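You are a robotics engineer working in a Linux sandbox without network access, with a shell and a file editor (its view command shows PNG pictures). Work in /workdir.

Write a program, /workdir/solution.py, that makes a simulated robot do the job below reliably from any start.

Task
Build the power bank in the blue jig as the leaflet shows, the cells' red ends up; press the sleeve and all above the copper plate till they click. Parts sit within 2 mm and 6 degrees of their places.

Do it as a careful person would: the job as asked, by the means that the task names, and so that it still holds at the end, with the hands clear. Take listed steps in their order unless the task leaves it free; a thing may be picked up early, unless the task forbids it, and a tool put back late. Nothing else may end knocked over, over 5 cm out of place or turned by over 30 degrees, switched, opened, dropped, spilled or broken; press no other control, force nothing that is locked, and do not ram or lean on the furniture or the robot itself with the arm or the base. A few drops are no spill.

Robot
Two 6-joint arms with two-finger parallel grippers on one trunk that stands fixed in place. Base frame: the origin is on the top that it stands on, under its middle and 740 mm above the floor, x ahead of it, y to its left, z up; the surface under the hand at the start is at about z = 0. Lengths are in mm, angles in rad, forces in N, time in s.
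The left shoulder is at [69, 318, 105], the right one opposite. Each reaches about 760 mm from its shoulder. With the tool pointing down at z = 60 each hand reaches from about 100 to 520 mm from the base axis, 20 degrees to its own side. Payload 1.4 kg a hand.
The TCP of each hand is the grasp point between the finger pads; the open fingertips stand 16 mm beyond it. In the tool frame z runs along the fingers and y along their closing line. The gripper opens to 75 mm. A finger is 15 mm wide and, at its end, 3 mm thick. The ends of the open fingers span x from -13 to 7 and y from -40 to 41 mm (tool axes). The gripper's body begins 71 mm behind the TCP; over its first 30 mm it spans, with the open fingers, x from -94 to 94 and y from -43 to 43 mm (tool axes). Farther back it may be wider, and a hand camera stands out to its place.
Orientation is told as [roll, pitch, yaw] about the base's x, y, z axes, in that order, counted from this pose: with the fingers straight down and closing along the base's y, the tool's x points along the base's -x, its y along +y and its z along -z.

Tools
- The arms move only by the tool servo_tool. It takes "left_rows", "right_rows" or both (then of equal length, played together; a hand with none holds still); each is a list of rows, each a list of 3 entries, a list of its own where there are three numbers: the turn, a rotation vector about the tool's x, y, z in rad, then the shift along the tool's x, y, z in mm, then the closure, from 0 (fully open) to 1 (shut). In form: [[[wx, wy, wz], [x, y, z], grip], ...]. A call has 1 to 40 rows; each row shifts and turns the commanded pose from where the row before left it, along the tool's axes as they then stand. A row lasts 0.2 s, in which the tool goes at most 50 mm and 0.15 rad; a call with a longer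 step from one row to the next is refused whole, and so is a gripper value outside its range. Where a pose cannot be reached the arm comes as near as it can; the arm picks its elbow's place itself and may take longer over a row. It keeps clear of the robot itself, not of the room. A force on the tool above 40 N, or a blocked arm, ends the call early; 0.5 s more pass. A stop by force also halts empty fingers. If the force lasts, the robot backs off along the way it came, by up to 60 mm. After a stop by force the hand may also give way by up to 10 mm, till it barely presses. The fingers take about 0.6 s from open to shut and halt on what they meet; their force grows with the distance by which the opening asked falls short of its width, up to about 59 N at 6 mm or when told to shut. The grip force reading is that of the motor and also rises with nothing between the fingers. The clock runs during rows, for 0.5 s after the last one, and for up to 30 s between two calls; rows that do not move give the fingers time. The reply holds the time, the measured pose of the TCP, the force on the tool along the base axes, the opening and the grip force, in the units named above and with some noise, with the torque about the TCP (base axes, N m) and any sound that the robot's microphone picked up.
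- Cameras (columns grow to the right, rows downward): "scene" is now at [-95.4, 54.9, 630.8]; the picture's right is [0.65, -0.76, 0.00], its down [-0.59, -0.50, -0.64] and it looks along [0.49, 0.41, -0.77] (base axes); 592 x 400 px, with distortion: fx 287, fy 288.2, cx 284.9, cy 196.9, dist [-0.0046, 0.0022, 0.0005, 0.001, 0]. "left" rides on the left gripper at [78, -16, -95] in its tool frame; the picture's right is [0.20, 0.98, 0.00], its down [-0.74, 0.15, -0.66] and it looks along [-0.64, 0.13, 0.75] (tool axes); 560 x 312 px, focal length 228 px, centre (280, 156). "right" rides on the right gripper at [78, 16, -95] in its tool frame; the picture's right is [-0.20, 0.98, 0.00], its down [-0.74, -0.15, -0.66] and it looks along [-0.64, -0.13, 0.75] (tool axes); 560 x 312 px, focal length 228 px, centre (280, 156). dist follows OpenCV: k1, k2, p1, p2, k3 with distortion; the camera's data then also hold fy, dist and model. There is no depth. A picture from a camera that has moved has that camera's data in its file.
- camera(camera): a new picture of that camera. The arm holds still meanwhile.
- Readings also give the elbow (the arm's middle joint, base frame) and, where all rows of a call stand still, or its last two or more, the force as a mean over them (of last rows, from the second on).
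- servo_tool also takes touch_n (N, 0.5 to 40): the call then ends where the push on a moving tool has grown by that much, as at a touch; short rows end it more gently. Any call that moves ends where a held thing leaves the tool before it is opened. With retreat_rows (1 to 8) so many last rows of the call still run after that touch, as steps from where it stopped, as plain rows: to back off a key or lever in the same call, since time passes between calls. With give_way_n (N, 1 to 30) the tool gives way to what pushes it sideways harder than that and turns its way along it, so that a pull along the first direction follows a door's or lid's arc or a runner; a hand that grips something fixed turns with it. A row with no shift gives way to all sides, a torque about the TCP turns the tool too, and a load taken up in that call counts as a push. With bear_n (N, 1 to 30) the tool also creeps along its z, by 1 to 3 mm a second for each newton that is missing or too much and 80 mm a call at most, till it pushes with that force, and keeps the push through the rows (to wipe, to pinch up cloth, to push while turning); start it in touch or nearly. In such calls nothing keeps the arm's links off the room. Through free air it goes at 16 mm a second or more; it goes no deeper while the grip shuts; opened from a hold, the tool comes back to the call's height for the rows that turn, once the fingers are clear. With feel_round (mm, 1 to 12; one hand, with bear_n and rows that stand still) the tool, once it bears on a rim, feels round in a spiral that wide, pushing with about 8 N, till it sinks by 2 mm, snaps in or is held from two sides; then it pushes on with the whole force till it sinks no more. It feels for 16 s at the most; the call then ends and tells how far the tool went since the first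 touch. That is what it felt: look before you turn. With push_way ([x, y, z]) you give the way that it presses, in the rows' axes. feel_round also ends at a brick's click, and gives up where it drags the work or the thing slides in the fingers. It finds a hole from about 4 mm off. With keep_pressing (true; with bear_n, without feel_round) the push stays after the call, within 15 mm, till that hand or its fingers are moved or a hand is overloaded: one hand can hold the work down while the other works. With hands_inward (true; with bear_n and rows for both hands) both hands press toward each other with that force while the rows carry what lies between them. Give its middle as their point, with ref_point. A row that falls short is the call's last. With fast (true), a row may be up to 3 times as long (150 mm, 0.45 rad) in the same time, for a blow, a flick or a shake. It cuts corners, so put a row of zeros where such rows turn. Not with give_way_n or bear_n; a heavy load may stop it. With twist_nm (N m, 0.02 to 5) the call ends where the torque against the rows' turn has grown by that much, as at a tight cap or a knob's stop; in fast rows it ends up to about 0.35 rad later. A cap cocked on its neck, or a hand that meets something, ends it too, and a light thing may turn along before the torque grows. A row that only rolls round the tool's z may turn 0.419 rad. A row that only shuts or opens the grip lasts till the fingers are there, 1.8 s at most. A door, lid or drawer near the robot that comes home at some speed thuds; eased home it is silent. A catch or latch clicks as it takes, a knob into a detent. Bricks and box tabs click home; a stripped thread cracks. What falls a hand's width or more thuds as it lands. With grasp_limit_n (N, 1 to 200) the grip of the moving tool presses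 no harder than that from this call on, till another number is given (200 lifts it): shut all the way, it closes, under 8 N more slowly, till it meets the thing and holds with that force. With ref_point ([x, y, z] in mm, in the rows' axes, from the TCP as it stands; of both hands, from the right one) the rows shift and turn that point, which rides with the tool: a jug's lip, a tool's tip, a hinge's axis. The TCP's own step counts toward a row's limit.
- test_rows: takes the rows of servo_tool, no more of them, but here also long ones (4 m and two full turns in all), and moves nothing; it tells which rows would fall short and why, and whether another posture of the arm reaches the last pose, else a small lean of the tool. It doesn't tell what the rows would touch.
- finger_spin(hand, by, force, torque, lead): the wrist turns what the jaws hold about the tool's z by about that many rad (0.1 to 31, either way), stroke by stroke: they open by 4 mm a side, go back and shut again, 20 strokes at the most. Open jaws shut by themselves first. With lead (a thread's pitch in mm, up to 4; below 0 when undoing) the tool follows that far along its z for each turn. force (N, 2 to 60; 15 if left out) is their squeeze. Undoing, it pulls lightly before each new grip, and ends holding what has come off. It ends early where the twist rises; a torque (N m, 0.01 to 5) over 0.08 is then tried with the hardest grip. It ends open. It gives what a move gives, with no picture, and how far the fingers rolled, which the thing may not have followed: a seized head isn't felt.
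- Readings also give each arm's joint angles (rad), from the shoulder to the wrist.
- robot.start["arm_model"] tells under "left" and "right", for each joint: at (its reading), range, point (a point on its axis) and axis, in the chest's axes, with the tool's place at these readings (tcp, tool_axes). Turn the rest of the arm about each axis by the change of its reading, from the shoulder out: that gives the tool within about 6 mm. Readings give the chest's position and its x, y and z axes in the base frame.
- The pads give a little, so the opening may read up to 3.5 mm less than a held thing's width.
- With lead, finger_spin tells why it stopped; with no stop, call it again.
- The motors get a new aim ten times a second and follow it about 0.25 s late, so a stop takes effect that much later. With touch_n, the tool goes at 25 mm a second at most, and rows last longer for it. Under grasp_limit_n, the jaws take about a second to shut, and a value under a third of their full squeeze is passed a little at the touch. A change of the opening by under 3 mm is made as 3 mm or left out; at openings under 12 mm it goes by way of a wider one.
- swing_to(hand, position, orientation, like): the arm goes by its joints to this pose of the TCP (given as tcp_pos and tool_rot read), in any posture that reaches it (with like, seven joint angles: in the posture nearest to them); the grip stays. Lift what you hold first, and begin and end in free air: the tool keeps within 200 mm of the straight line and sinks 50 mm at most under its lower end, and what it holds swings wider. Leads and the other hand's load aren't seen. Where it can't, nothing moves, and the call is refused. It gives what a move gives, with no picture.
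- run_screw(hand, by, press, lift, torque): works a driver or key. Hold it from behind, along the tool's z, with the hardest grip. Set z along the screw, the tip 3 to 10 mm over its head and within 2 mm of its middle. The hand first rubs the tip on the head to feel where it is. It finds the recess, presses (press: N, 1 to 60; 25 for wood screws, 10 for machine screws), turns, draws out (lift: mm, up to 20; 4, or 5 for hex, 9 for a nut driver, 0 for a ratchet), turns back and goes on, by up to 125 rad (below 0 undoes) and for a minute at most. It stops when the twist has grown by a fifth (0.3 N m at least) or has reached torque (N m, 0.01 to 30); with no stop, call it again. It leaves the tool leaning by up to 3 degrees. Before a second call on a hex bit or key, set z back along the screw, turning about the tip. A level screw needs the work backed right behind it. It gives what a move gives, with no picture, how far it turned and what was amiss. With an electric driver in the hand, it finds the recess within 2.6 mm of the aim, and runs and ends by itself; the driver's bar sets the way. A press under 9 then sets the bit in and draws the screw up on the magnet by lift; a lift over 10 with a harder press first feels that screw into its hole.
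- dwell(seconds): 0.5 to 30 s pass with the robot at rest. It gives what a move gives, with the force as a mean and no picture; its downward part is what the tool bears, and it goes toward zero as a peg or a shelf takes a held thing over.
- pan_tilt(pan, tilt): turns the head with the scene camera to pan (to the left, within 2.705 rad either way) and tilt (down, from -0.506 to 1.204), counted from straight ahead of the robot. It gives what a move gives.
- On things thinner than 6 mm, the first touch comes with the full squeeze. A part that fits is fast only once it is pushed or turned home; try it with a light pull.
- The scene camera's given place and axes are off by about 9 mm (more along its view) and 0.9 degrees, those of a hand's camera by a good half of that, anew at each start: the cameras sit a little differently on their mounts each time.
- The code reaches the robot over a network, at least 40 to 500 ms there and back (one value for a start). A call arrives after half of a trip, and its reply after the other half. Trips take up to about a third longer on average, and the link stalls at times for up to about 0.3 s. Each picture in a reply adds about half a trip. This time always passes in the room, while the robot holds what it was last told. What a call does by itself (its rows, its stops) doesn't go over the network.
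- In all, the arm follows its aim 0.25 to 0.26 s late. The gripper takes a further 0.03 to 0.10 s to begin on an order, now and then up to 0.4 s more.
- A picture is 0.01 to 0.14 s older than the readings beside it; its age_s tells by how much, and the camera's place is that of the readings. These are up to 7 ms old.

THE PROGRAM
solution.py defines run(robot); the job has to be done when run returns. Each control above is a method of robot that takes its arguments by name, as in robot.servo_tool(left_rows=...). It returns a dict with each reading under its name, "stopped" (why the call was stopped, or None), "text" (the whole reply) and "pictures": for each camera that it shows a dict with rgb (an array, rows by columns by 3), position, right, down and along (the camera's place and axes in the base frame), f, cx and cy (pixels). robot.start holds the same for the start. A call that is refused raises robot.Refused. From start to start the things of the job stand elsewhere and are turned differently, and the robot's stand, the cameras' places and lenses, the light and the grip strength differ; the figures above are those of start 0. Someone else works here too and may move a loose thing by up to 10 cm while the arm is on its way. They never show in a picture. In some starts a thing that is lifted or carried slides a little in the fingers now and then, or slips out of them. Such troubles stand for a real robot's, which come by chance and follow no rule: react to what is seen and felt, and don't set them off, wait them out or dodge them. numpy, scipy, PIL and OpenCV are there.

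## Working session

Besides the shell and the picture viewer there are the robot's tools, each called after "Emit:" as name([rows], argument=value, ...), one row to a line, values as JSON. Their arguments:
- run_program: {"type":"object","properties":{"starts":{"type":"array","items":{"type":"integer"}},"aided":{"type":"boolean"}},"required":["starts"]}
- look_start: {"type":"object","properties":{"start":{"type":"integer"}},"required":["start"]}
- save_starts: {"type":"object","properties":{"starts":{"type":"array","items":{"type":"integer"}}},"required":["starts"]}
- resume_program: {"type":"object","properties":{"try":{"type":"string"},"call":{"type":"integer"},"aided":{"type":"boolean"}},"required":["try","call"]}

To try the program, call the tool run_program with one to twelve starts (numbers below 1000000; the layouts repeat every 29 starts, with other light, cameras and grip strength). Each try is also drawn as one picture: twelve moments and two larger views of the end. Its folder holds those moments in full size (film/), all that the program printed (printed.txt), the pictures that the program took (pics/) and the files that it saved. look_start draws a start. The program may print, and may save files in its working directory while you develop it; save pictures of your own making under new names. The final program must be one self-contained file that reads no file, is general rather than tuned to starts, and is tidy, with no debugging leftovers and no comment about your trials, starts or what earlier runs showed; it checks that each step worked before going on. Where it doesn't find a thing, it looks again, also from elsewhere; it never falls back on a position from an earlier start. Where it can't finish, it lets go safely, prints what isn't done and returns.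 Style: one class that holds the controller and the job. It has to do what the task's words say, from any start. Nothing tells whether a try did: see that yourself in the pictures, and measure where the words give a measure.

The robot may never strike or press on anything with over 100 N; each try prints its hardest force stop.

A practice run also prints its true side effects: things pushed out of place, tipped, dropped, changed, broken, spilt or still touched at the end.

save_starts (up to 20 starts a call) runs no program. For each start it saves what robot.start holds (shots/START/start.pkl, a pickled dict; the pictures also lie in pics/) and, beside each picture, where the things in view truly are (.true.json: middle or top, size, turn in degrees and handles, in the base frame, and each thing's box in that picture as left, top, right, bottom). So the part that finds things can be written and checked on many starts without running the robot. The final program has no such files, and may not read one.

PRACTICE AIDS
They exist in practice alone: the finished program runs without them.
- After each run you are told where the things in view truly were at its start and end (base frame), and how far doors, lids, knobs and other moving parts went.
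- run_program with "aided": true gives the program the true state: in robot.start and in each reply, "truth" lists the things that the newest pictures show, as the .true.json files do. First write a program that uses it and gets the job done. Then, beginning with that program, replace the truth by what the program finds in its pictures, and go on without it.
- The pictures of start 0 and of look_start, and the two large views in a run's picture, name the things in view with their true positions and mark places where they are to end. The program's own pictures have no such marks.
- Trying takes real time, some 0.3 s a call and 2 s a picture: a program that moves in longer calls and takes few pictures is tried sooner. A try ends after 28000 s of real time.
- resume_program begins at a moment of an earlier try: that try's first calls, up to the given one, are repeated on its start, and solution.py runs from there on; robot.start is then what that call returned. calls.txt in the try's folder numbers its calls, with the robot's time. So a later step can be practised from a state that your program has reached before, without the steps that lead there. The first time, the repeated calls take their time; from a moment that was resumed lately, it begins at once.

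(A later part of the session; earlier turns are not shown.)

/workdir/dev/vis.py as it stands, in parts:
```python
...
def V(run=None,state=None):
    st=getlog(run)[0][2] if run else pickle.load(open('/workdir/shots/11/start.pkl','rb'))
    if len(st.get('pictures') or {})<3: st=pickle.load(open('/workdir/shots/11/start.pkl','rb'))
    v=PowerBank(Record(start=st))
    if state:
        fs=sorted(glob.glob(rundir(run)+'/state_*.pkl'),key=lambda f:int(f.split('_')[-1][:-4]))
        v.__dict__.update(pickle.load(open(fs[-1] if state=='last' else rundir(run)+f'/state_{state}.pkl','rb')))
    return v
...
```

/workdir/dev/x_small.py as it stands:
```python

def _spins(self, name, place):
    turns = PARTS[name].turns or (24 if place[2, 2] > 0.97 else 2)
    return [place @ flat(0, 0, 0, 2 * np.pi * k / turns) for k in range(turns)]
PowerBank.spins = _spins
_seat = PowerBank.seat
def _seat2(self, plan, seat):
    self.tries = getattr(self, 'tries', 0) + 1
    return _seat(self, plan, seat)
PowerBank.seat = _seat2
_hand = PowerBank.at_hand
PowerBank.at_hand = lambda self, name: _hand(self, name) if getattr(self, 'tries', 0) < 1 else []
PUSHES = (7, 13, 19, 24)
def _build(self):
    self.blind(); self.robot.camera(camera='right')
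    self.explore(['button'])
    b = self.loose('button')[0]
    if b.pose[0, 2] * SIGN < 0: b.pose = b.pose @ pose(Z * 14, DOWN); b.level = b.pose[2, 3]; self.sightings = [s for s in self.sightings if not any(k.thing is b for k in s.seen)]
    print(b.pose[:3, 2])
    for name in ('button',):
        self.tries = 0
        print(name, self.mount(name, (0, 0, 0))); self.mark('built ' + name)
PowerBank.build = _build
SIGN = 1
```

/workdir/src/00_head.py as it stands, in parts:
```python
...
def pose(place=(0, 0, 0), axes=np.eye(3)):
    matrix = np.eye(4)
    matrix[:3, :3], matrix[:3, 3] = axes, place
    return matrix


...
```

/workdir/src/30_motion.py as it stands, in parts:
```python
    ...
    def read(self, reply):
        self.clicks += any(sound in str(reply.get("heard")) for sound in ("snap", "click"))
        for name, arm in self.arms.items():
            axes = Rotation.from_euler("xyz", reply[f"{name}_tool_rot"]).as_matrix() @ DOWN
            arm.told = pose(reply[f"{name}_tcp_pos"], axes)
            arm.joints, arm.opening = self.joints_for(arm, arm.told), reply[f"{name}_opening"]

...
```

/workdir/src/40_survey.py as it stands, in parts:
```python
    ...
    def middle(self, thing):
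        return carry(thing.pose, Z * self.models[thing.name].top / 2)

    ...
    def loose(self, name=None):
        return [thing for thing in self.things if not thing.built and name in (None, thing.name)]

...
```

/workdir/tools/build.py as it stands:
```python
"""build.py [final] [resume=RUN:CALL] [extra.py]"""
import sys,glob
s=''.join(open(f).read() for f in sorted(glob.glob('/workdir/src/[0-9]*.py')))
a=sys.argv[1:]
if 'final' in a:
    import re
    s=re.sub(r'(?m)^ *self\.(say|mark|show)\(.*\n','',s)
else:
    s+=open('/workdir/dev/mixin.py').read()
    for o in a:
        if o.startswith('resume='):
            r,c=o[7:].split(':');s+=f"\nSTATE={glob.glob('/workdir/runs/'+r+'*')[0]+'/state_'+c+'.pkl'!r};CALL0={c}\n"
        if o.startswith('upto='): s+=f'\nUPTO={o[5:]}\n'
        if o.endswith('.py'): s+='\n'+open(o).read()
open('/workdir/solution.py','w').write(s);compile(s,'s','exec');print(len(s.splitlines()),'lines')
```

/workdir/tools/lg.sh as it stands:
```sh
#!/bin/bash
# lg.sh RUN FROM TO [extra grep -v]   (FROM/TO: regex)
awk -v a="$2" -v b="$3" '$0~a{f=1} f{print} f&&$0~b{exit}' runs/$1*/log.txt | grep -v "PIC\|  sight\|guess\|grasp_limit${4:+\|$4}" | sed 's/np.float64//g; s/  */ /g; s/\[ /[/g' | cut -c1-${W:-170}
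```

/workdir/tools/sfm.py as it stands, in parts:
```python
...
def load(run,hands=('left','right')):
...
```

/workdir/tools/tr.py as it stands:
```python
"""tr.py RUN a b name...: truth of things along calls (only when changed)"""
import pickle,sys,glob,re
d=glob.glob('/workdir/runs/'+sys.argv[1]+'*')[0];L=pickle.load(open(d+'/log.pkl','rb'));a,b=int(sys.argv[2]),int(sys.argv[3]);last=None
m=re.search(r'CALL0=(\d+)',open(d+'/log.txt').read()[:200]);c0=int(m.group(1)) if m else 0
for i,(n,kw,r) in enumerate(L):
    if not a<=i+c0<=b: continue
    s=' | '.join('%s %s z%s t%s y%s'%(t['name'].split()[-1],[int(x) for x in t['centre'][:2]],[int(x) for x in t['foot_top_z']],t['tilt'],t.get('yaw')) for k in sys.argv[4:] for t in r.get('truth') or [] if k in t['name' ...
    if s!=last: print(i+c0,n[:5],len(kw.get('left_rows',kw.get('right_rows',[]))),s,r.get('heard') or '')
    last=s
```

Emit:
resume_program(try="019_start29", call=494, aided=true)

```text
start 29: the program ran to its end; ended at 988 s after 73 calls; force stops 0; side effects: none; picture: runs/021_start29/film.png
truly, at the start (base frame, mm): bottom cap middle [365.0, 407.0, 5.0], turned -87.0 degrees; spring plate middle [271.0, 270.0, 18.0], turned -92.0 degrees; cell frame middle [366.0, 498.0, 38.0], turned 179.0 degrees; round cell middle [440.0, 686.0, 33.0], turned 8.0 degrees; round cell middle [390.0, 658.0, 33.0], turned -31.0 degrees; round cell middle [96.0, 573.0, 33.0], turned 85.0 degrees; round cell middle [151.0, 509.0, 33.0], turned -12.0 degrees; round cell middle [399.0, 610.0, 33.0], turned -20.0 degrees; round cell middle [347.0, 594.0, 33.0], turned 9.0 degrees; round cell middle [120.0, 746.0, 33.0], turned 31.0 degrees; copper contact plate middle [349.0, 267.0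, 21.0], turned -92.0 degrees; outer sleeve middle [462.0, 578.0, 33.0], turned -82.0 degrees; charging board middle [427.0, 265.0, 21.0], turned -92.0 degrees; charge indicator middle [159.0, 454.0, 6.0], turned 107.0 degrees; torch module middle [491.0, 117.0, 6.0], turned -108.0 degrees; button cap middle [115.0, 164.0, 5.0], turned -119.0 degrees
truly, at the end (base frame, mm): bottom cap middle [260.0, 410.0, 17.0], turned -90.0 degrees; outer sleeve middle [260.0, 410.0, 52.0], turned -89.0 degrees; charge indicator middle [159.0, 454.0, 6.0], turned 107.0 degrees; button cap middle [115.0, 164.0, 5.0], turned -119.0 degrees; top cap middle [454.0, 402.0, 13.0], turned -85.0 degrees; front housing middle [240.0, -5.0, 20.0], turned -90.0 degrees; circuit parts rest middle [348.0, 232.0, 8.0], turned -92.0 degrees; housing parts rest middle [320.0, -5.0, 8.0], turned -90.0 degrees
[ 0.85 -0.52 -0.  ]
button False
```

```bash
cd /workdir; tools/lg.sh 021 'CALL0' 'XXXX' '^explore\|stack' | head -70 | cut -c1-170; python tools/tr.py 021 494 800 button | cut -c1-100 | grep -v "[0-9]  $" | head -24
```

```text
CALL0=494
SHIFT button [108.95 166.75 6.02] ('left', (10.163439460505497), array([148.78, 532.54, 0.87]), (0.984807753012208), array([0.85, 0. , -0.53]))
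 stands 0.73 0.75 1.0 [(0.71, -1.0), (0.75, 1.0), (0.34, -0.0), (0.75, 1.0), (0.74, 1.0), (0.7, -1.0), (0.45, 0.0), (0.08, -0.0)]
 spot button 0.75 1.0 [-0.23 -0.35 0.11 -1.38 0.39 -0.82]
 BLOCKED
 MISSED button 26.9
SHIFT button [109.91 166.42 5.26] ('left', (16.11102142607872), array([148.78, 532.54, 0.87]), (0.984807753012208), array([0.85, 0. , -0.53]))
 stands 0.75 0.76 1.0 [(0.75, -1.0), (0.76, 1.0), (0.46, 0.0), (0.76, 1.0), (0.76, 1.0), (0.75, -1.0), (0.44, 0.1), (0.18, -0.0)]
 spot button 0.83 1.0 [-0.09 0.03 -0.07 -0.92 0.22 -1.14]
 BLOCKED
 MISSED button 26.9
SHIFT button [110.03 166.47 4.77] ('right', (16.792165354105677), array([164.39, 186.48, 0.87]), (0.984807753012208), array([0.85, 0. , -0.53]))
 stands 0.7 0.7 1.0 [(0.49, 0.1), (0.68, 1.0), (0.68, -1.0), (0.66, 1.0), (0.67, 1.0), (0.41, -0.1), (0.65, -1.0), (0.15, -0.0)]
 spot button 0.8 1.0 [0.47 0.96 0.93 0.58 0.28 -0.52]
 BLOCKED
 MISSED button 27.3
SHIFT button [110.14 166.46 4.2 ] ('right', (19.320006021610673), array([166.77, 186.51, 1.46]), (0.9563047559630354), array([-0.74, 0. , -0.67]))
 stands 0.26 0.66 -1.0 [(0.66, -1.0), (0.04, -0.0), (0.29, -0.6), (0.24, 1.0), (0.66, -1.0), (0.3, -0.0), (0.24, 1.0), (0.23, 1.0)]
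 spot button 0.33 0.8 [-2.39 -3.25 0.18 -1.66 0.32 1.6 ]
 BLOCKED
 MISSED button 27.3
SHIFT button [110.23 166.45 3.78] ('right', (21.68592475215611), array([164.39, 186.48, 0.87]), (0.984807753012208), array([0.85, 0. , -0.53]))
 stands 0.75 0.76 1.0 [(0.75, 1.0), (0.72, -1.0), (0.43, -0.0), (0.76, 1.0), (0.75, 1.0), (0.72, -1.0), (0.42, -0.1), (0.17, 0.1)]
 spot button 0.86 1.0 [0.48 1.21 -0.53 1.18 0.25 -0.88]
 BLOCKED
 MISSED button 27.3
SHIFT button [110.3 166.48 3.35] ('left', (23.123270025771532), array([148.78, 532.54, 0.87]), (0.984807753012208), array([0.85, 0. , -0.53]))
 stands 0.77 0.77 1.0 [(0.74, -1.0), (0.77, 1.0), (0.46, 0.0), (0.77, 1.0), (0.77, 1.0), (0.37, 0.0), (0.74, -1.0), (0.26, -0.0)]
 spot button 0.8 0.84 [-0.25 -0.13 0.04 -1.53 -0.39 -0.38]
 BLOCKED
 MISSED button 21.0
SHIFT button [110.26 166.4 3.26] ('right', (26.351322866177128), array([166.77, 186.51, 1.46]), (0.9563047559630354), array([-0.74, 0. , -0.67]))
 stands 0.3 0.66 -1.0 [(0.66, -1.0), (0.04, 1.0), (0.37, 0.0), (0.12, -0.1), (0.66, -1.0), (0.35, 0.0), (0.26, 1.0), (0.04, 0.7)]
 spot button 0.43 0.8 [-2.34 -3.63 0.22 -2.27 0.6 0.66]
 BLOCKED
 MISSED button 27.3
SHIFT button [110.17 166.3 4.54] ('right', (27.634211346892137), array([164.39, 186.48, 0.87]), (0.984807753012208), array([0.85, 0. , -0.53]))
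 stands 0.77 0.77 1.0 [(0.74, -1.0), (0.74, 1.0), (0.44, 0.1), (0.74, 1.0), (0.74, 1.0), (0.69, -1.0), (0.42, -0.1), (0.13, 0.0)]
 spot button 0.85 1.0 [0.25 1.02 0.05 1.11 -0.12 -0.35]
 BLOCKED
 MISSED button 27.3
SHIFT button [110.19 166.29 4.62] ('left', (29.226302109597718), array([148.78, 532.54, 0.87]), (0.984807753012208), array([0.85, 0. , -0.53]))
 stands 0.72 0.73 1.0 [(0.73, -1.0), (0.73, 1.0), (0.41, 0.0), (0.7, -1.0), (0.73, 1.0), (0.73, -1.0), (0.36, -0.0), (0.19, 0.0)]
 spot button 0.73 1.0 [-0.03 -0.19 -0.01 -1.21 -0.27 -0.05]
 BLOCKED
 MISSED button 26.9
SHIFT button [110.18 166.29 4.65] ('right', (32.31819940116269), array([166.77, 186.51, 1.46]), (0.9563047559630354), array([-0.74, 0. , -0.67]))
 stands 0.3 0.68 -1.0 [(0.68, -1.0), (0.18, 0.2), (0.26, 1.0), (0.15, 0.1), (0.68, -1.0), (0.39, -0.1), (0.3, -0.6), (0.26, 1.0)]
 spot button 0.38 0.76 [-2.18 -3.55 0.28 -1.82 0.66 0.48]
 BLOCKED
 MISSED button 27.3
== MARK 567 built button cpu 19 wall 186
== MARK 567 end cpu 19 wall 186
494 start 0 cap [115,164] z[0,10] t90 y-119 
499 camer 0 cap [115,164] z[0,10] t90 y-119 
```

```bash
cd /workdir && cat > /tmp/c.py <<'E'
exec(open('/workdir/dev/vis.py').read())
v=V(None);v.__dict__.update(pickle.load(open('/workdir/runs/021_start29/state_567.pkl','rb')))
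print([(t.name,t.number,v.middle(t).round(1).tolist(),round(float(t.proof),2)) for t in v.loose()])
E
python /tmp/c.py; grep -n "NEW" runs/021_start29/log.txt | head; python - <<'E'
import pickle
S=pickle.load(open('/workdir/runs/019_start29/state_494.pkl','rb'))
print([(t.name,t.number,t.pose[:3,3].round(1).tolist(),round(float(t.proof),2)) for t in S['things'] if not t.built])
E
```

```text
[('top cap', 14, [456.6, 401.9, 12.0], 1.0), ('port cover', 73, [424.4, 169.2, 19.6], 1.0), ('torch', 78, [492.2, 115.4, 7.0], 0.59), ('indicator', 79, [160.5, 453.7, 7.3], 0.85), ('button', 83, [116.2, 162.7, 4.6], 1.0)]
[('top cap', 14, [456.1, 401.6, -0.5], 1.0), ('port cover', 73, [423.8, 168.8, 15.2], 1.0), ('torch', 78, [491.8, 114.8, 0.6], 0.59), ('indicator', 79, [160.2, 453.7, 1.3], 0.85), ('button', 83, [120.1, 158.9, 5.3], 0.34)]
```

```bash
cd /workdir && sed -i "s/b.pose = b.pose @ pose(Z \* 14, DOWN);/b.pose = self.rested('button', b.pose @ pose(Z * 14, DOWN), 0);/" dev/x_small.py && python tools/build.py resume=019_start29:494 dev/x_small.py
```

```text
2135 lines
```

Emit:
resume_program(try="019_start29", call=494, aided=true)

```text
start 29: the program ran to its end; ended at 950 s after 77 calls; force stops 0; side effects: none; picture: runs/022_start29/film.png
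truly, at the start (base frame, mm): bottom cap middle [365.0, 407.0, 5.0], turned -87.0 degrees; spring plate middle [271.0, 270.0, 18.0], turned -92.0 degrees; cell frame middle [366.0, 498.0, 38.0], turned 179.0 degrees; round cell middle [440.0, 686.0, 33.0], turned 8.0 degrees; round cell middle [390.0, 658.0, 33.0], turned -31.0 degrees; round cell middle [96.0, 573.0, 33.0], turned 85.0 degrees; round cell middle [151.0, 509.0, 33.0], turned -12.0 degrees; round cell middle [399.0, 610.0, 33.0], turned -20.0 degrees; round cell middle [347.0, 594.0, 33.0], turned 9.0 degrees; round cell middle [120.0, 746.0, 33.0], turned 31.0 degrees; copper contact plate middle [349.0, 267.0, 21.0], turned -92.0 degrees; outer sleeve middle [462.0, 578.0, 33.0], turned -82.0 degrees; charging board middle [427.0, 265.0, 21.0], turned -92.0 degrees; charge indicator middle [159.0, 454.0, 6.0], turned 107.0 degrees; torch module middle [491.0, 117.0, 6.0], turned -108.0 degrees; button cap middle [115.0, 164.0, 5.0], turned -119.0 degrees
truly, at the end (base frame, mm): outer sleeve middle [260.0, 410.0, 52.0], turned -90.0 degrees; button cap middle [144.0, 531.0, 7.0], turned 172.0 degrees; cell holder middle [260.0, 595.0, 10.0], turned -90.0 degrees
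[ 0.85 -0.52  0.  ]
button False
```

```bash
cd /workdir; tools/lg.sh 022 'CALL0' 'XXXX' '^explore\|stack' | head -50 | cut -c1-150; python tools/tr.py 022 494 800 button | cut -c1-100 | grep -v "[0-9]  $" | head -24
```

```text
CALL0=494
SHIFT button [108.51 166.37 5. ] ('left', (10.108118395758762), array([148.78, 532.54, 0.87]), (0.984807753012208), array([0.85, 0. , -0.53]))
 stands 0.75 0.75 1.0 [(0.74, -1.0), (0.75, 1.0), (0.75, 1.0), (0.43, 0.0), (0.75, 1.0), (0.74, -1.0), (0.29, 0.0), (0.48, 0.1)]
 spot button 0.74 0.95 [-0.63 -0.92 0.03 -1.28 0.27 -1.26]
 spot button 0.73 1.0 [-0.4 -1.12 -1.43 -0.76 0.19 -0.25]
 land [-0.06 -0.3 3.37]
 land [0.03 -0.19 3.46]
 land [0.03 -0.2 3.36]
 land [0.05 -0.33 3.28]
 load button 0.81 28 [-0.16 -0.15 0.16 0.95 0.88 -0.45] wide 0.81 28 [-0.09 -0.16 0.09 2.61 0.58 -2.7 ]
 put 0.93
PLAN button left 3.61 [148.67 531.97 0. ] [0. 0. -1.] 27
 stands 0.49 0.51 1.0 [(0.51, 1.0), (0.25, -0.0), (0.29, 0.0), (0.16, 0.0), (0.49, 1.0), (0.23, 0.0), (0.3, -0.0), (0.1, -0.0)]
 spot button 0.45 1.0 [1.81 -1.6 13.14 0.39 1.33 -1.5 ]
 spot button 0.43 1.0 [3.22 -0.07 5.51 -0. 2.61 -0.98]
 land [0.97 -0.35 0.17]
 load button 0.79 21 [0.75 0.18 -0.01 0.76 1.5 0.46] wide 0.77 18 [-0.43 -0.53 -0.01 0.07 1.22 1.63]
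 load button 0.8 22 [1.06 0.06 -0.01 0.72 1.39 0.53] wide 0.83 17 [-0.36 -0.56 -0.01 -0.33 1.21 2.07]
== MARK 535 aimed button cpu 4 wall 88
 touch [-0.24 0.98 -0.94 -2.33]
 rub 8 [-0.41 6.44 2.15 -3.89]
 down 0.0 -1.49
 press 7 [-1.18 0.2 -1.07] [-1.6, -0.4, 7.1] 0
 press 13 [-1.56 -0.01 -1.75] [0.1, -0.1, 14.0] 0
 press 19 [-1.54 -0.31 -2.44] [-0.2, -0.2, 18.4] 0
 press 24 [-1.33 -0.7 -2.83] [-0.3, -0.4, 23.2] 0
 AGAIN button
 load button 0.77 22 [1.04 -0.03 -0.03 0.86 1.38 0.41] wide 0.8 16 [-0.08 -0.53 -0.03 0. 0.99 1.68]
== MARK 545 aimed button cpu 5 wall 132
 touch [0.15 1.02 0.39 -2.19]
 rub 8 [-0.14 7.8 1.5 -3.04]
 down 0.0 -0.64
 press 7 [-2.43 0.01 -1.81] [-0.3, -0.1, 6.6] 0
 press 13 [-3.11 0.1 -2.21] [2.0, 0.5, 14.2] 0
 press 19 [-2.71 -0.19 -3.11] [0.2, 0.2, 18.3] 0
 press 24 [-2.69 -0.78 -3.69] [1.6, 0.7, 25.3] 0
 AGAIN button
 load button 0.8 22 [1.14 0.12 -0.02 0.75 1.43 0.43] wide 0.8 16 [-0.15 -0.58 -0.02 -0.29 1.13 1.96]
== MARK 555 aimed button cpu 5 wall 178
 touch [-0.43 -0.05 -0.5 -2.54]
 down 0.0 -0.14
 press 7 [1.28 -0.35 -2.3 ] [0.4, 0.6, 6.2] 0
 press 13 [1.49 -0.43 -3.01] [-0.5, -0.1, 12.3] 0
 press 19 [1.97 -1.29 -3.91] [0.9, 1.5, 19.9] 0
 press 24 [1.68 -1.29 -4.51] [-2.1, 1.1, 22.9] 0
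 AGAIN button
 load button 0.64 15 [0.41 0.31 -0.02 0.37 1.14 0.47] wide 0.57 16 [0.06 -0.43 -0.03 -0.58 1.17 1.97]
 put -0.65
== MARK 571 built button cpu 5 wall 215
== MARK 571 end cpu 5 wall 215
494 start 0 cap [115,164] z[0,10] t90 y-119 
499 camer 0 cap [115,164] z[0,10] t90 y-119 
512 servo 1 cap [114,163] z[0,11] t90 y58 
513 servo 10 cap [119,156] z[82,94] t88 y72 
514 servo 24 cap [144,533] z[83,98] t9 y171 
516 servo 7 cap [146,528] z[8,23] t9 y171 
517 servo 5 cap [146,529] z[0,15] t9 y171 
518 servo 2 cap [146,530] z[1,16] t9 y171 
519 servo 1 cap [145,530] z[0,14] t0 y171 
530 servo 1 cap [145,530] z[0,14] t1 y172 
531 servo 10 cap [146,531] z[85,99] t1 y172 
532 servo 9 cap [247,400] z[114,127] t1 y130 
534 servo 2 cap [249,394] z[106,120] t1 y129 
536 servo 5 cap [250,394] z[97,111] t1 y129 
537 servo 16 cap [256,397] z[96,110] t2 y129 
538 servo 3 cap [254,397] z[95,109] t2 y129 
540 servo 3 cap [253,397] z[95,109] t2 y129 
541 servo 3 cap [253,397] z[95,109] t1 y129 
542 servo 3 cap [253,397] z[96,110] t2 y129 
543 servo 2 cap [251,397] z[96,110] t2 y128 
544 servo 3 cap [249,395] z[106,120] t1 y129 
546 servo 5 cap [250,395] z[97,111] t1 y130 
547 servo 16 cap [257,397] z[96,110] t2 y130 
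548 servo 3 cap [254,397] z[95,109] t1 y130 
```

```bash
cd /workdir && python tools/tr.py 020 511 524 torch board | cut -c1-130;  python tools/tr.py 020 649 662 indicator board | cut -c1-130; python tools/tr.py 022 534 561 button board | cut -c1-130
```

```text
511 servo 3 module [268,404] z[103,116] t2 y-22 | board [261,409] z[92,102] t0 y-90 
513 servo 5 module [268,403] z[95,108] t2 y-22 | board [261,409] z[92,102] t0 y-90 
514 servo 16 module [275,404] z[95,108] t2 y-22 | board [266,409] z[92,103] t3 y-90 
515 servo 16 module [274,404] z[95,108] t3 y-22 | board [266,409] z[92,103] t3 y-90 
516 servo 16 module [274,404] z[95,108] t3 y-22 | board [266,409] z[92,103] t2 y-90 
517 servo 16 module [273,405] z[95,108] t3 y-22 | board [265,410] z[92,103] t2 y-90 
518 servo 16 module [268,404] z[95,108] t3 y-22 | board [260,409] z[92,102] t0 y-90 
519 servo 3 module [268,403] z[94,107] t2 y-22 | board [260,409] z[92,102] t0 y-90 
520 servo 3 module [268,404] z[93,106] t2 y-21 | board [260,409] z[92,102] t0 y-90 snap
521 servo 3 module [268,405] z[96,109] t3 y-22 | board [260,410] z[93,106] t3 y-90 
522 servo 2 module [267,405] z[97,110] t3 y-22 | board [259,410] z[93,107] t3 y-90 
523 servo 1 module [268,405] z[94,106] t0 y-22 | board [260,410] z[92,102] t0 y-90 
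649 servo 2 indicator [260,433] z[103,115] t1 y85 | board [261,411] z[92,102] t0 y-90 
650 camer 0 indicator [260,433] z[102,115] t1 y85 | board [261,411] z[92,102] t0 y-90 
651 servo 5 indicator [262,435] z[95,107] t1 y85 | board [261,410] z[92,102] t0 y-90 
652 servo 16 indicator [265,434] z[95,107] t0 y85 | board [264,409] z[92,102] t0 y-90 
653 servo 16 indicator [265,434] z[95,107] t0 y85 | board [265,409] z[92,102] t0 y-90 
654 servo 16 indicator [264,435] z[95,107] t0 y85 | board [264,410] z[92,102] t0 y-90 
655 servo 16 indicator [264,435] z[95,107] t0 y85 | board [263,410] z[92,102] t0 y-90 
656 servo 16 indicator [262,435] z[95,107] t1 y85 | board [261,410] z[92,102] t0 y-90 
657 servo 3 indicator [262,435] z[94,107] t1 y85 | board [261,410] z[92,102] t0 y-90 
658 servo 3 indicator [261,435] z[93,106] t1 y85 | board [261,410] z[91,102] t0 y-90 snap
659 servo 3 indicator [262,436] z[95,107] t1 y85 | board [261,411] z[93,103] t1 y-90 
661 servo 1 indicator [261,436] z[94,106] t0 y85 | board [261,411] z[92,102] t0 y-90 
534 servo 2 cap [249,394] z[106,120] t1 y129 | board [261,409] z[92,102] t0 y-90 
536 servo 5 cap [250,394] z[97,111] t1 y129 | board [261,409] z[92,102] t0 y-90 
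537 servo 16 cap [256,397] z[96,110] t2 y129 | board [265,408] z[92,103] t2 y-89 
538 servo 3 cap [254,397] z[95,109] t2 y129 | board [263,409] z[92,102] t0 y-89 
539 servo 3 cap [254,397] z[95,109] t2 y129 | board [263,408] z[91,102] t0 y-89 
540 servo 3 cap [253,397] z[95,109] t2 y129 | board [263,408] z[91,102] t0 y-89 
541 servo 3 cap [253,397] z[95,109] t1 y129 | board [263,408] z[91,101] t0 y-89 
542 servo 3 cap [253,397] z[96,110] t2 y129 | board [262,408] z[92,102] t0 y-89 
543 servo 2 cap [251,397] z[96,110] t2 y128 | board [261,408] z[92,102] t0 y-89 
544 servo 3 cap [249,395] z[106,120] t1 y129 | board [261,408] z[92,102] t0 y-89 
546 servo 5 cap [250,395] z[97,111] t1 y130 | board [261,408] z[92,102] t0 y-89 
547 servo 16 cap [257,397] z[96,110] t2 y130 | board [267,408] z[92,103] t2 y-89 
548 servo 3 cap [254,397] z[95,109] t1 y130 | board [263,408] z[92,102] t0 y-89 
550 servo 3 cap [254,397] z[95,109] t1 y130 | board [263,408] z[91,101] t0 y-89 
552 servo 3 cap [254,397] z[96,110] t2 y130 | board [263,408] z[92,102] t0 y-89 
553 servo 2 cap [253,397] z[96,110] t2 y130 | board [263,408] z[92,102] t0 y-89 
554 servo 3 cap [249,395] z[106,120] t1 y130 | board [262,408] z[92,102] t0 y-90 
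556 servo 5 cap [249,395] z[97,111] t1 y130 | board [262,408] z[92,102] t0 y-90 
557 servo 3 cap [250,395] z[95,109] t1 y129 | board [262,408] z[92,102] t0 y-90 
558 servo 3 cap [250,394] z[95,109] t1 y129 | board [262,408] z[91,102] t1 y-90 
559 servo 3 cap [251,394] z[95,109] t2 y129 | board [262,407] z[91,102] t1 y-90 
560 servo 3 cap [251,394] z[95,108] t2 y129 | board [262,407] z[91,102] t1 y-90 
561 servo 3 cap [249,394] z[97,111] t2 y129 | board [262,408] z[92,102] t0 y-90 
```

```bash
cd /workdir && wc -l src/*.py && tail -3 /tmp/mem.log
```

```text
   108 src/00_head.py
   130 src/05_shapes.py
    21 src/08_class.py
   157 src/10_arms.py
   368 src/20_vision.py
   242 src/30_motion.py
   431 src/40_survey.py
   183 src/45_plan.py
   343 src/50_hands.py
    67 src/60_job.py
     3 src/90_run.py
  2053 total
13944  0.3 /process_api --firecracker-init --addr 0.0.0.0:2024 --max-ws-buffer-s
 5308  0.0 bash /dev/fd/3
```

```bash
cd /workdir && cat src/00_head.py src/05_shapes.py src/08_class.py
```

```text
"""Builds the power bank in the blue jig, as its leaflet shows.

The arms' readings are some degrees off, so the program first calibrates each arm on
pictures of the jig. From then on it finds every part by fitting a model of its edges
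to the hand camera's picture, and guides part and seat together by the same means.
Lengths are in mm, angles in rad, poses are 4 x 4 matrices in the base frame.
"""
import itertools
from types import SimpleNamespace as Record

import cv2
import numpy as np
from scipy.spatial.transform import Rotation

X, Y, Z = np.eye(3)
DOWN = np.diag([-1.0, 1.0, -1.0])
SIDE = {"left": -1, "right": 1}
JOINT_LOW = np.array([-2.583, -1.535, 0.035, -1.535, 0.035, -2.059])
JOINT_HIGH = np.array([3.019, 2.059, 3.054, 1.535, 3.106, 2.059])
LINKS = np.array([[20, 0, 0], [0, 0, 264], [-60, 0, 245], [0, 0, 74], [0, 0, 0], [44, 0, 166.35]])
# An arm's errors: six joint offsets, four joints' sag under the hand, the whole arm's shift,
# the camera's turn and the camera's shift.
ERRORS = 19
ERROR_MEAN = np.r_[np.zeros(6), np.radians([0.12, 0, 0.5, 0.5]), np.zeros(9)]
ERROR_SPREAD = np.r_[np.radians([1.5, 1.5, 1.5, 3, 2.5, 2.5, 0.1, 0.1, 0.15, 0.25]), 13, 10, 8,
                     np.radians([0.5] * 3), 5, 5, 5]
JOINT_PLAY = np.radians([0.11, 0.08, 0.08, 0.1, 0.1, 0.1])
PARK = np.array([0, -0.45, 1.05, 1.3, 1.57, 0])
CRUISE = 80  # above every loose thing
FRICTION = np.radians(0.2)  # by which a joint trails its command
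STIFFNESS = np.array([80, 80, 80, 10, 10, 10]) * 1000  # N mm to the rad


def turn(vector):
    return cv2.Rodrigues(np.asarray(vector, float))[0]


def turn_of(matrix):
    return Rotation.from_matrix(matrix[:3, :3]).as_rotvec()


def pose(place=(0, 0, 0), axes=np.eye(3)):
    matrix = np.eye(4)
    matrix[:3, :3], matrix[:3, 3] = axes, place
    return matrix


def flat(x, y, z=0.0, yaw=0.0):
    return pose((x, y, z), turn(Z * yaw))


def raised(matrix, height):
    return pose(Z * height) @ matrix


def inverse(matrix):
    return pose(-matrix[:3, :3].T @ matrix[:3, 3], matrix[:3, :3].T)


def carry(matrix, points):
    return np.asarray(points) @ matrix[:3, :3].T + matrix[:3, 3]


def nudge(matrix, twist):
    """Turns a pose about its own origin by twist[:3] and shifts it by twist[3:]."""
    return pose(matrix[:3, 3] + twist[3:], turn(twist[:3]) @ matrix[:3, :3])


def gap(first, second):
    """The twist that nudges the first pose onto the second."""
    return np.r_[turn_of(second[:3, :3] @ first[:3, :3].T), second[:3, 3] - first[:3, 3]]


def yaw_of(matrix):
    return np.arctan2(matrix[1, 0], matrix[0, 0])


def wrap(angle, period=2 * np.pi):
    return (angle + period / 2) % period - period / 2


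def norm(vectors):
    return np.sqrt(np.einsum("...i,...i", vectors, vectors, dtype=float))


def unit(vectors):
    return vectors / (norm(vectors)[..., None] + 1e-12)


def spread(tilt, yaw, across, height):
    """Covariance of a twist, from standard deviations in degrees and mm."""
    return np.diag(np.r_[np.radians([tilt, tilt, yaw]), across, across, height] ** 2)


def block(colour, length, width, low, high, x=0.0, y=0.0, corner=0.0, kind="solid"):
    """One layer of a shape: a rounded rectangle that is solid, a hole or only a mark."""
    return Record(colour=colour, length=length, width=width, low=low, high=high, x=x, y=y,
                  corner=corner, kind=kind)


def disc(colour, diameter, low, high, x=0.0, y=0.0, kind="solid"):
    return block(colour, diameter, diameter, low, high, x, y, diameter / 2, kind)


def mirrored(x, y):
    return sorted({(a * x, b * y) for a in (-1, 1) for b in (-1, 1)})


# Colours as ranges of log(red / green), log(blue / green) and log brightness against the table.
COLOURS = {
    "blue": ((-0.75, -0.13), (0.10, 0.60), (-1.5, 0.7)),
    "print": ((-0.60, -0.06), (0.04, 0.45), (-1.5, 0.7)),
    "orange": ((0.42, 1.30), (-1.30, -0.33), (-1.5, 0.6)),
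    "copper": ((0.31, 1.00), (-0.90, -0.28), (-1.2, 0.6)),
    "green": ((-1.80, -0.22), (-0.65, -0.08), (-1.6, 0.5)),
    "red": ((0.45, 1.80), (-0.25, 0.25), (-2.2, 0.5)),
    "cyan": ((-1.20, -0.20), (-0.02, 0.30), (-0.6, 1.0)),
    "glass": ((-1.10, 0.15), (-0.15, 0.40), (-3.0, 0.1)),
    "black": ((-0.15, 0.22), (-0.22, 0.20), (-3.0, -0.55)),
    "grey": ((-0.05, 0.07), (-0.07, 0.08), (-1.4, 0.6)),
    "white": ((-0.08, 0.15), (-0.18, 0.08), (0.25, 1.5)),
    "steel": ((-0.12, 0.20), (-0.22, 0.12), (-0.8, 1.5)),
    "yellow": ((-0.05, 0.35), (-1.20, -0.25), (-0.6, 1.5)),
    "slate": ((-0.12, 0.10), (-0.12, 0.15), (-2.0, -0.1)),
    "wood": ((0.10, 0.32), (-0.48, -0.18), (-1.0, 0.6)),
    "paper": ((0.0, 0.14), (-0.18, 0.0), (0.15, 1.5)),
    "glint": ((-0.30, 0.20), (-0.60, 0.25), (0.22, 3.0)),
    "finger": ((-0.20, 0.35), (-0.30, 0.20), (-3.0, -0.40)),
}
# The least tint, the sum of the first two, of colours that differ from the mat by little else.
TINTS = {"grey": -0.035, "paper": -0.05, "white": -0.075, "glint": -0.085}
COLOUR_TABLE = np.array([ranges + ((TINTS.get(name, -9), 9),) for name, ranges in COLOURS.items()], np.float32)
NEUTRAL = ("black", "grey", "white", "glint")
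GRID = 4  # cells of a height map to the mm
SPACING = 1.6  # between the samples of an edge
SURE = 0.5  # the proof that settles a thing
LEAFLET_LEAN = 0.52
BLEED = 0.25  # pixels by which blur may swell or shrink an outline
EDGE = 0.07  # the contrast at which an edge counts by half

# A finger's sections from the tip up: z, front x, back x, inner and outer y from the pad's plane.
FINGER = np.array([[16, 7, -4.9, 0, 2.8], [-10.5, 6.9, -28.2, 0.7, 7.6], [-42, 7, -57.3, 3, 20.6],
                   [-60, 7.5, -90, 3.5, 24], [-71, 8, -94, 3.5, 24]])
HEEL = (-94, -46)  # back x and z of a finger's carriage
TIP = np.array([1.0, 0, 17])  # midway between the fingertips
# Balls that cover the rest of the hand: centre in the tool frame and radius.
PALM = np.array([(x, y, -88, 20) for x in (-74, -42, -10) for y in (-42, -14, 14, 42)]
                + [(78, -14, -95, 19), (78, 14, -95, 19), (40, 0, -110, 22), (0, 0, -120, 25),
                   (-44, 0, -125, 40), (-44, 0, -166, 42)])

# Each shape stands on z = 0 with its length along x.
SHAPES = {
    "jig": [block("blue", 134.5, 78.0, 0, 10.5, corner=5.0)]
    + [block("blue", 16.0, 4.4, 10.5, 13.5, x, y) for x, y in mirrored(47.1, 31.2)]
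    + [block("blue", 4.4, 16.0, 10.5, 13.5, x, y) for x, y in mirrored(53.1, 25.1)]
    + [disc("steel", 5.4, 11.7, 11.7, x, y, "mark") for x, y in mirrored(62.2, 33.2)],
    "bottom cap": [block("orange", 100, 56, 0, 6.0, corner=3.8),
                   block("orange", 90.0, 46.0, 2.3, 6.0, kind="hole")]
    + [block("orange", 2.2, 47.0, 6.0, 10.2, x, y) for x, y in mirrored(46.1, 0)]
    + [block("orange", 28.0, 2.2, 6.0, 10.2, x, y) for x, y in mirrored(31.0, 24.1)],
    "spring plate": [block("white", 89.0, 45.0, 0, 1.0, corner=2)]
    + [disc("steel", 11.0, 1.5, 1.5, x, y, "mark") for x, y in mirrored(10.8, 10.8) + mirrored(32.4, 10.8)],
    "cell frame": [block("black", 89.0, 45.3, 0, 38.0, corner=1.3)]
    + [disc("black", 19.1, 0, 38.0, x, y, "hole") for x, y in mirrored(10.8, 10.8) + mirrored(32.4, 10.8)]
    + [disc("black", 4.8, 38.0, 74, x, y) for x, y in mirrored(21.6, 0)],
    "cell": [disc("green", 17.8, 0, 65), disc("red", 13.7, 65, 65, kind="mark"),
             disc("steel", 8.0, 65, 65, kind="mark")],
    "sleeve": [block("grey", 100, 56, 0, 62.0, corner=3.9), block("grey", 94.4, 50.4, 62.0, 65.0),
               block("grey", 90.5, 46.5, 0, 65.0, kind="hole")],
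    "copper plate": [block("copper", 88.7, 44.7, 0, 1.3, corner=1), block("black", 24.0, 19.9, 1.3, 7.0)]
    + [disc("copper", 5.5, 0, 1.3, x, y, "hole") for x, y in mirrored(21.6, 0)]
    + [disc("steel", 6.9, 1.3, 1.3, x, y, "mark") for x, y in mirrored(32.4, 10.8)]
    + [block("black", 5.4, 20.0, 1.3, 7.0, x, y) for x, y in mirrored(37.8, 0)]
    + [block("black", 2.3, 20.0, 1.3, 9.0, x, y) for x, y in mirrored(42.0, 0)]
    + [block("black", 8.0, 2.3, 1.3, 9.0, x, y) for x, y in mirrored(32.1, 21.5)],
    "board": [block("print", 80, 40, 0, 1.6, corner=2)]
    + [block("steel", size + wall, size + wall, 1.6, 4.0, x, y, kind=kind)
       for size, x, y in ((21.3, -25.1, 0), (14.3, 5.1, 8.1), (11.3, 11.1, -10.0))
       for wall, kind in ((1.7, "solid"), (0, "hole"))]
    + [block("steel", 5.3, 12.8, 1.6, 10.0, 30.7, y) for y in (-8.0, 8.0)]
    + [block("black", 4.0, 11.5, 10.0, 10.0, 30.7, y, kind="mark") for y in (-8.0, 8.0)],
    "top cap": [block("orange", 100, 56, 0, 25.0, corner=3.8),
                disc("orange", 22.0, 23, 25.0, -25.1, 0, "hole"),
                disc("orange", 14.9, 23, 25.0, 5.1, 8.2, "hole"),
                disc("orange", 11.9, 23, 25.0, 11.1, -9.9, "hole"),
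                block("orange", 8.1, 31.2, 23, 25.0, 30.8, 0, kind="hole")],
    "port cover": [block("black", 13.0, 35.0, 5.5, 8.0, corner=3.0), block("black", 7.4, 30.4, 0, 5.5)],
    "indicator": [disc("black", 20.0, 0, 12.0), disc("cyan", 15.6, 12.0, 12.0, kind="mark"),
                  disc("glass", 11.2, 12.0, 12.0, kind="mark")],
    "torch": [disc("steel", 13.0, 0, 12.0), disc("yellow", 7.0, 12.0, 12.0, kind="mark")],
    "button": [disc("red", 10.0, 0, 14.0)],
    "rack": [block("wood", 180.0, 88.0, 0, 20.0)]
    + [disc("wood", 20.1, 2, 20.0, x, y, "hole") for x, y in mirrored(23.0, 23.0) + mirrored(69.0, 23.0)],
    "tray": [block("wood", 180.0, 220.0, 0, 8.0)],
    "next tray": [block("wood", 150.0, 220.0, 0, 8.0)],
    "foot": [block("slate", 70.0, 200.0, 0, 3.0, corner=6.0)]
    + [disc("slate", 6.2, 0, 3.0, x, y, "hole") for x, y in mirrored(20, 50) + mirrored(20, 90)],
    "post": [disc("finger", 84, 0, 400)],
}


def kind_of(turns, level, cues, width, tip, on, seat, entry, click=False):
    """What the job needs to know of a part.

    turns: in how many ways round it fits (0: any); level: the height at which it is kept;
    cues: colour, height and size of the patches that give it away;
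    width: across which it is held; tip: the fingertips' height on it;
    on, seat: the part that guides it and its place on that; entry: how deep it is guided."""
    return Record(turns=turns, level=level, cues=cues, width=width, tip=tip, on=on, seat=seat,
                  entry=entry, click=click)


# The parts in the order of the leaflet.
PARTS = {
    "bottom cap": kind_of(2, 0, [("orange", 4, 75)], 56, 1.5, "jig", (0, 0, 12.0), 3.5),
    "spring plate": kind_of(2, 16, [("white", 1, 62)], 45, -1.2, "bottom cap", (0, 0, 2.6), 7.6),
    "cell frame": kind_of(2, 0, [("black", 25, 80)], 45.3, 20, "bottom cap", (0, 0, 3.7), 6.5),
    "cell": kind_of(0, 0, [("red", 65, 9), ("green", 32, 30)], 18.3, 53, "cell frame", (0, 0, 4.0), 34.0),
    "sleeve": kind_of(2, 0, [("grey", 35, 85)], 56, 40, "bottom cap", (0, 0, 6.0), 4.2, True),
    "copper plate": kind_of(2, 16, [("copper", 1, 50)], 44.7, -1.5, "cell frame", (0, 0, 69.4), 5.6),
    "board": kind_of(1, 16, [("blue", 2, 45)], 40, -2.5, "copper plate", (0, 0, 7.0), 2.4, True),
    "button": kind_of(0, 0, [("red", 7, 12)], 10, 5, "board", (11.1, -10, 1.6), 2.4, True),
    "torch": kind_of(0, 0, [("glint", 12, 10)], 13, 4.5, "board", (5.1, 8.1, 1.6), 2.4, True),
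    "indicator": kind_of(0, 0, [("cyan", 12, 9), ("black", 7, 18)], 20, 4.5, "board", (-25.1, 0, 1.6), 2.4, True),
    "top cap": kind_of(1, 0, [("orange", 18, 80)], 56, 9, "sleeve", (0, 0, 62.0), 3.6, True),
    "port cover": kind_of(2, 16, [("black", 7, 22)], 13, 4.3, "top cap", (30.8, 0, 19.5), 5.5, True),
}
HOLES = [(x, y, 0) for x in (-32.4, -10.8, 10.8, 32.4) for y in (10.8, -10.8)]  # of the cell frame
BEARERS = ("jig", "bottom cap", "rack", "tray", "foot")  # on which small parts may lie
GRIP = 55
LIGHT = 2.5  # the force with which a part is rubbed on its seat
RUBS = ((2, 6, 8), (8, 9, 8), (8, 7, 6), (6, 5, 4), (4, 2, 0))  # radii of the turns, call by call
YAW_TRIALS = np.radians([0, 0.6, -0.6, 0, 1.2, -1.2])
PUSHES = (7, 13, 19, 24, 28, 31, 33, 33)
RAISING = {48: 2, 53: 1, 58: 0, 63: 0, 68: 1}  # tilts from a lying part's axis, and what speaks against them
PLAN_LIMIT = 80


class PowerBank:
    """The controller of both arms and the job that they do."""

    def __init__(self, robot):
        self.robot = robot
        self.chance = np.random.default_rng(0)
        self.models = {name: self.model_of(layers) for name, layers in SHAPES.items()}
        self.skin = self.finger_points()
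        self.arms = {name: Record(name=name, base=np.array([60.0, -300 * side, 0]), errors=ERROR_MEAN.copy(),
                                  slot=ERRORS * (side > 0), sag=np.zeros(6), slack=np.zeros(6),
                                  grip=0.0, held=None, last=None, studied=False)
                     for name, side in SIDE.items()}
        self.casts, self.views, self.sightings, self.things, self.walls = {}, [], [], [], []
        self.count, self.jig, self.doubt = 0, None, np.diag(np.tile(ERROR_SPREAD, 2) ** 2)
        self.busy, self.table, self.interest = None, np.zeros((0, 3)), np.zeros(0)
        self.stack, self.failures, self.clicks = [], [], 0
        self.read(robot.start)
        for name, arm in self.arms.items():
            self.lose_track(arm)
            arm.mount = inverse(arm.told) @ self.view_of(name, robot.start["pictures"][name]).told
```

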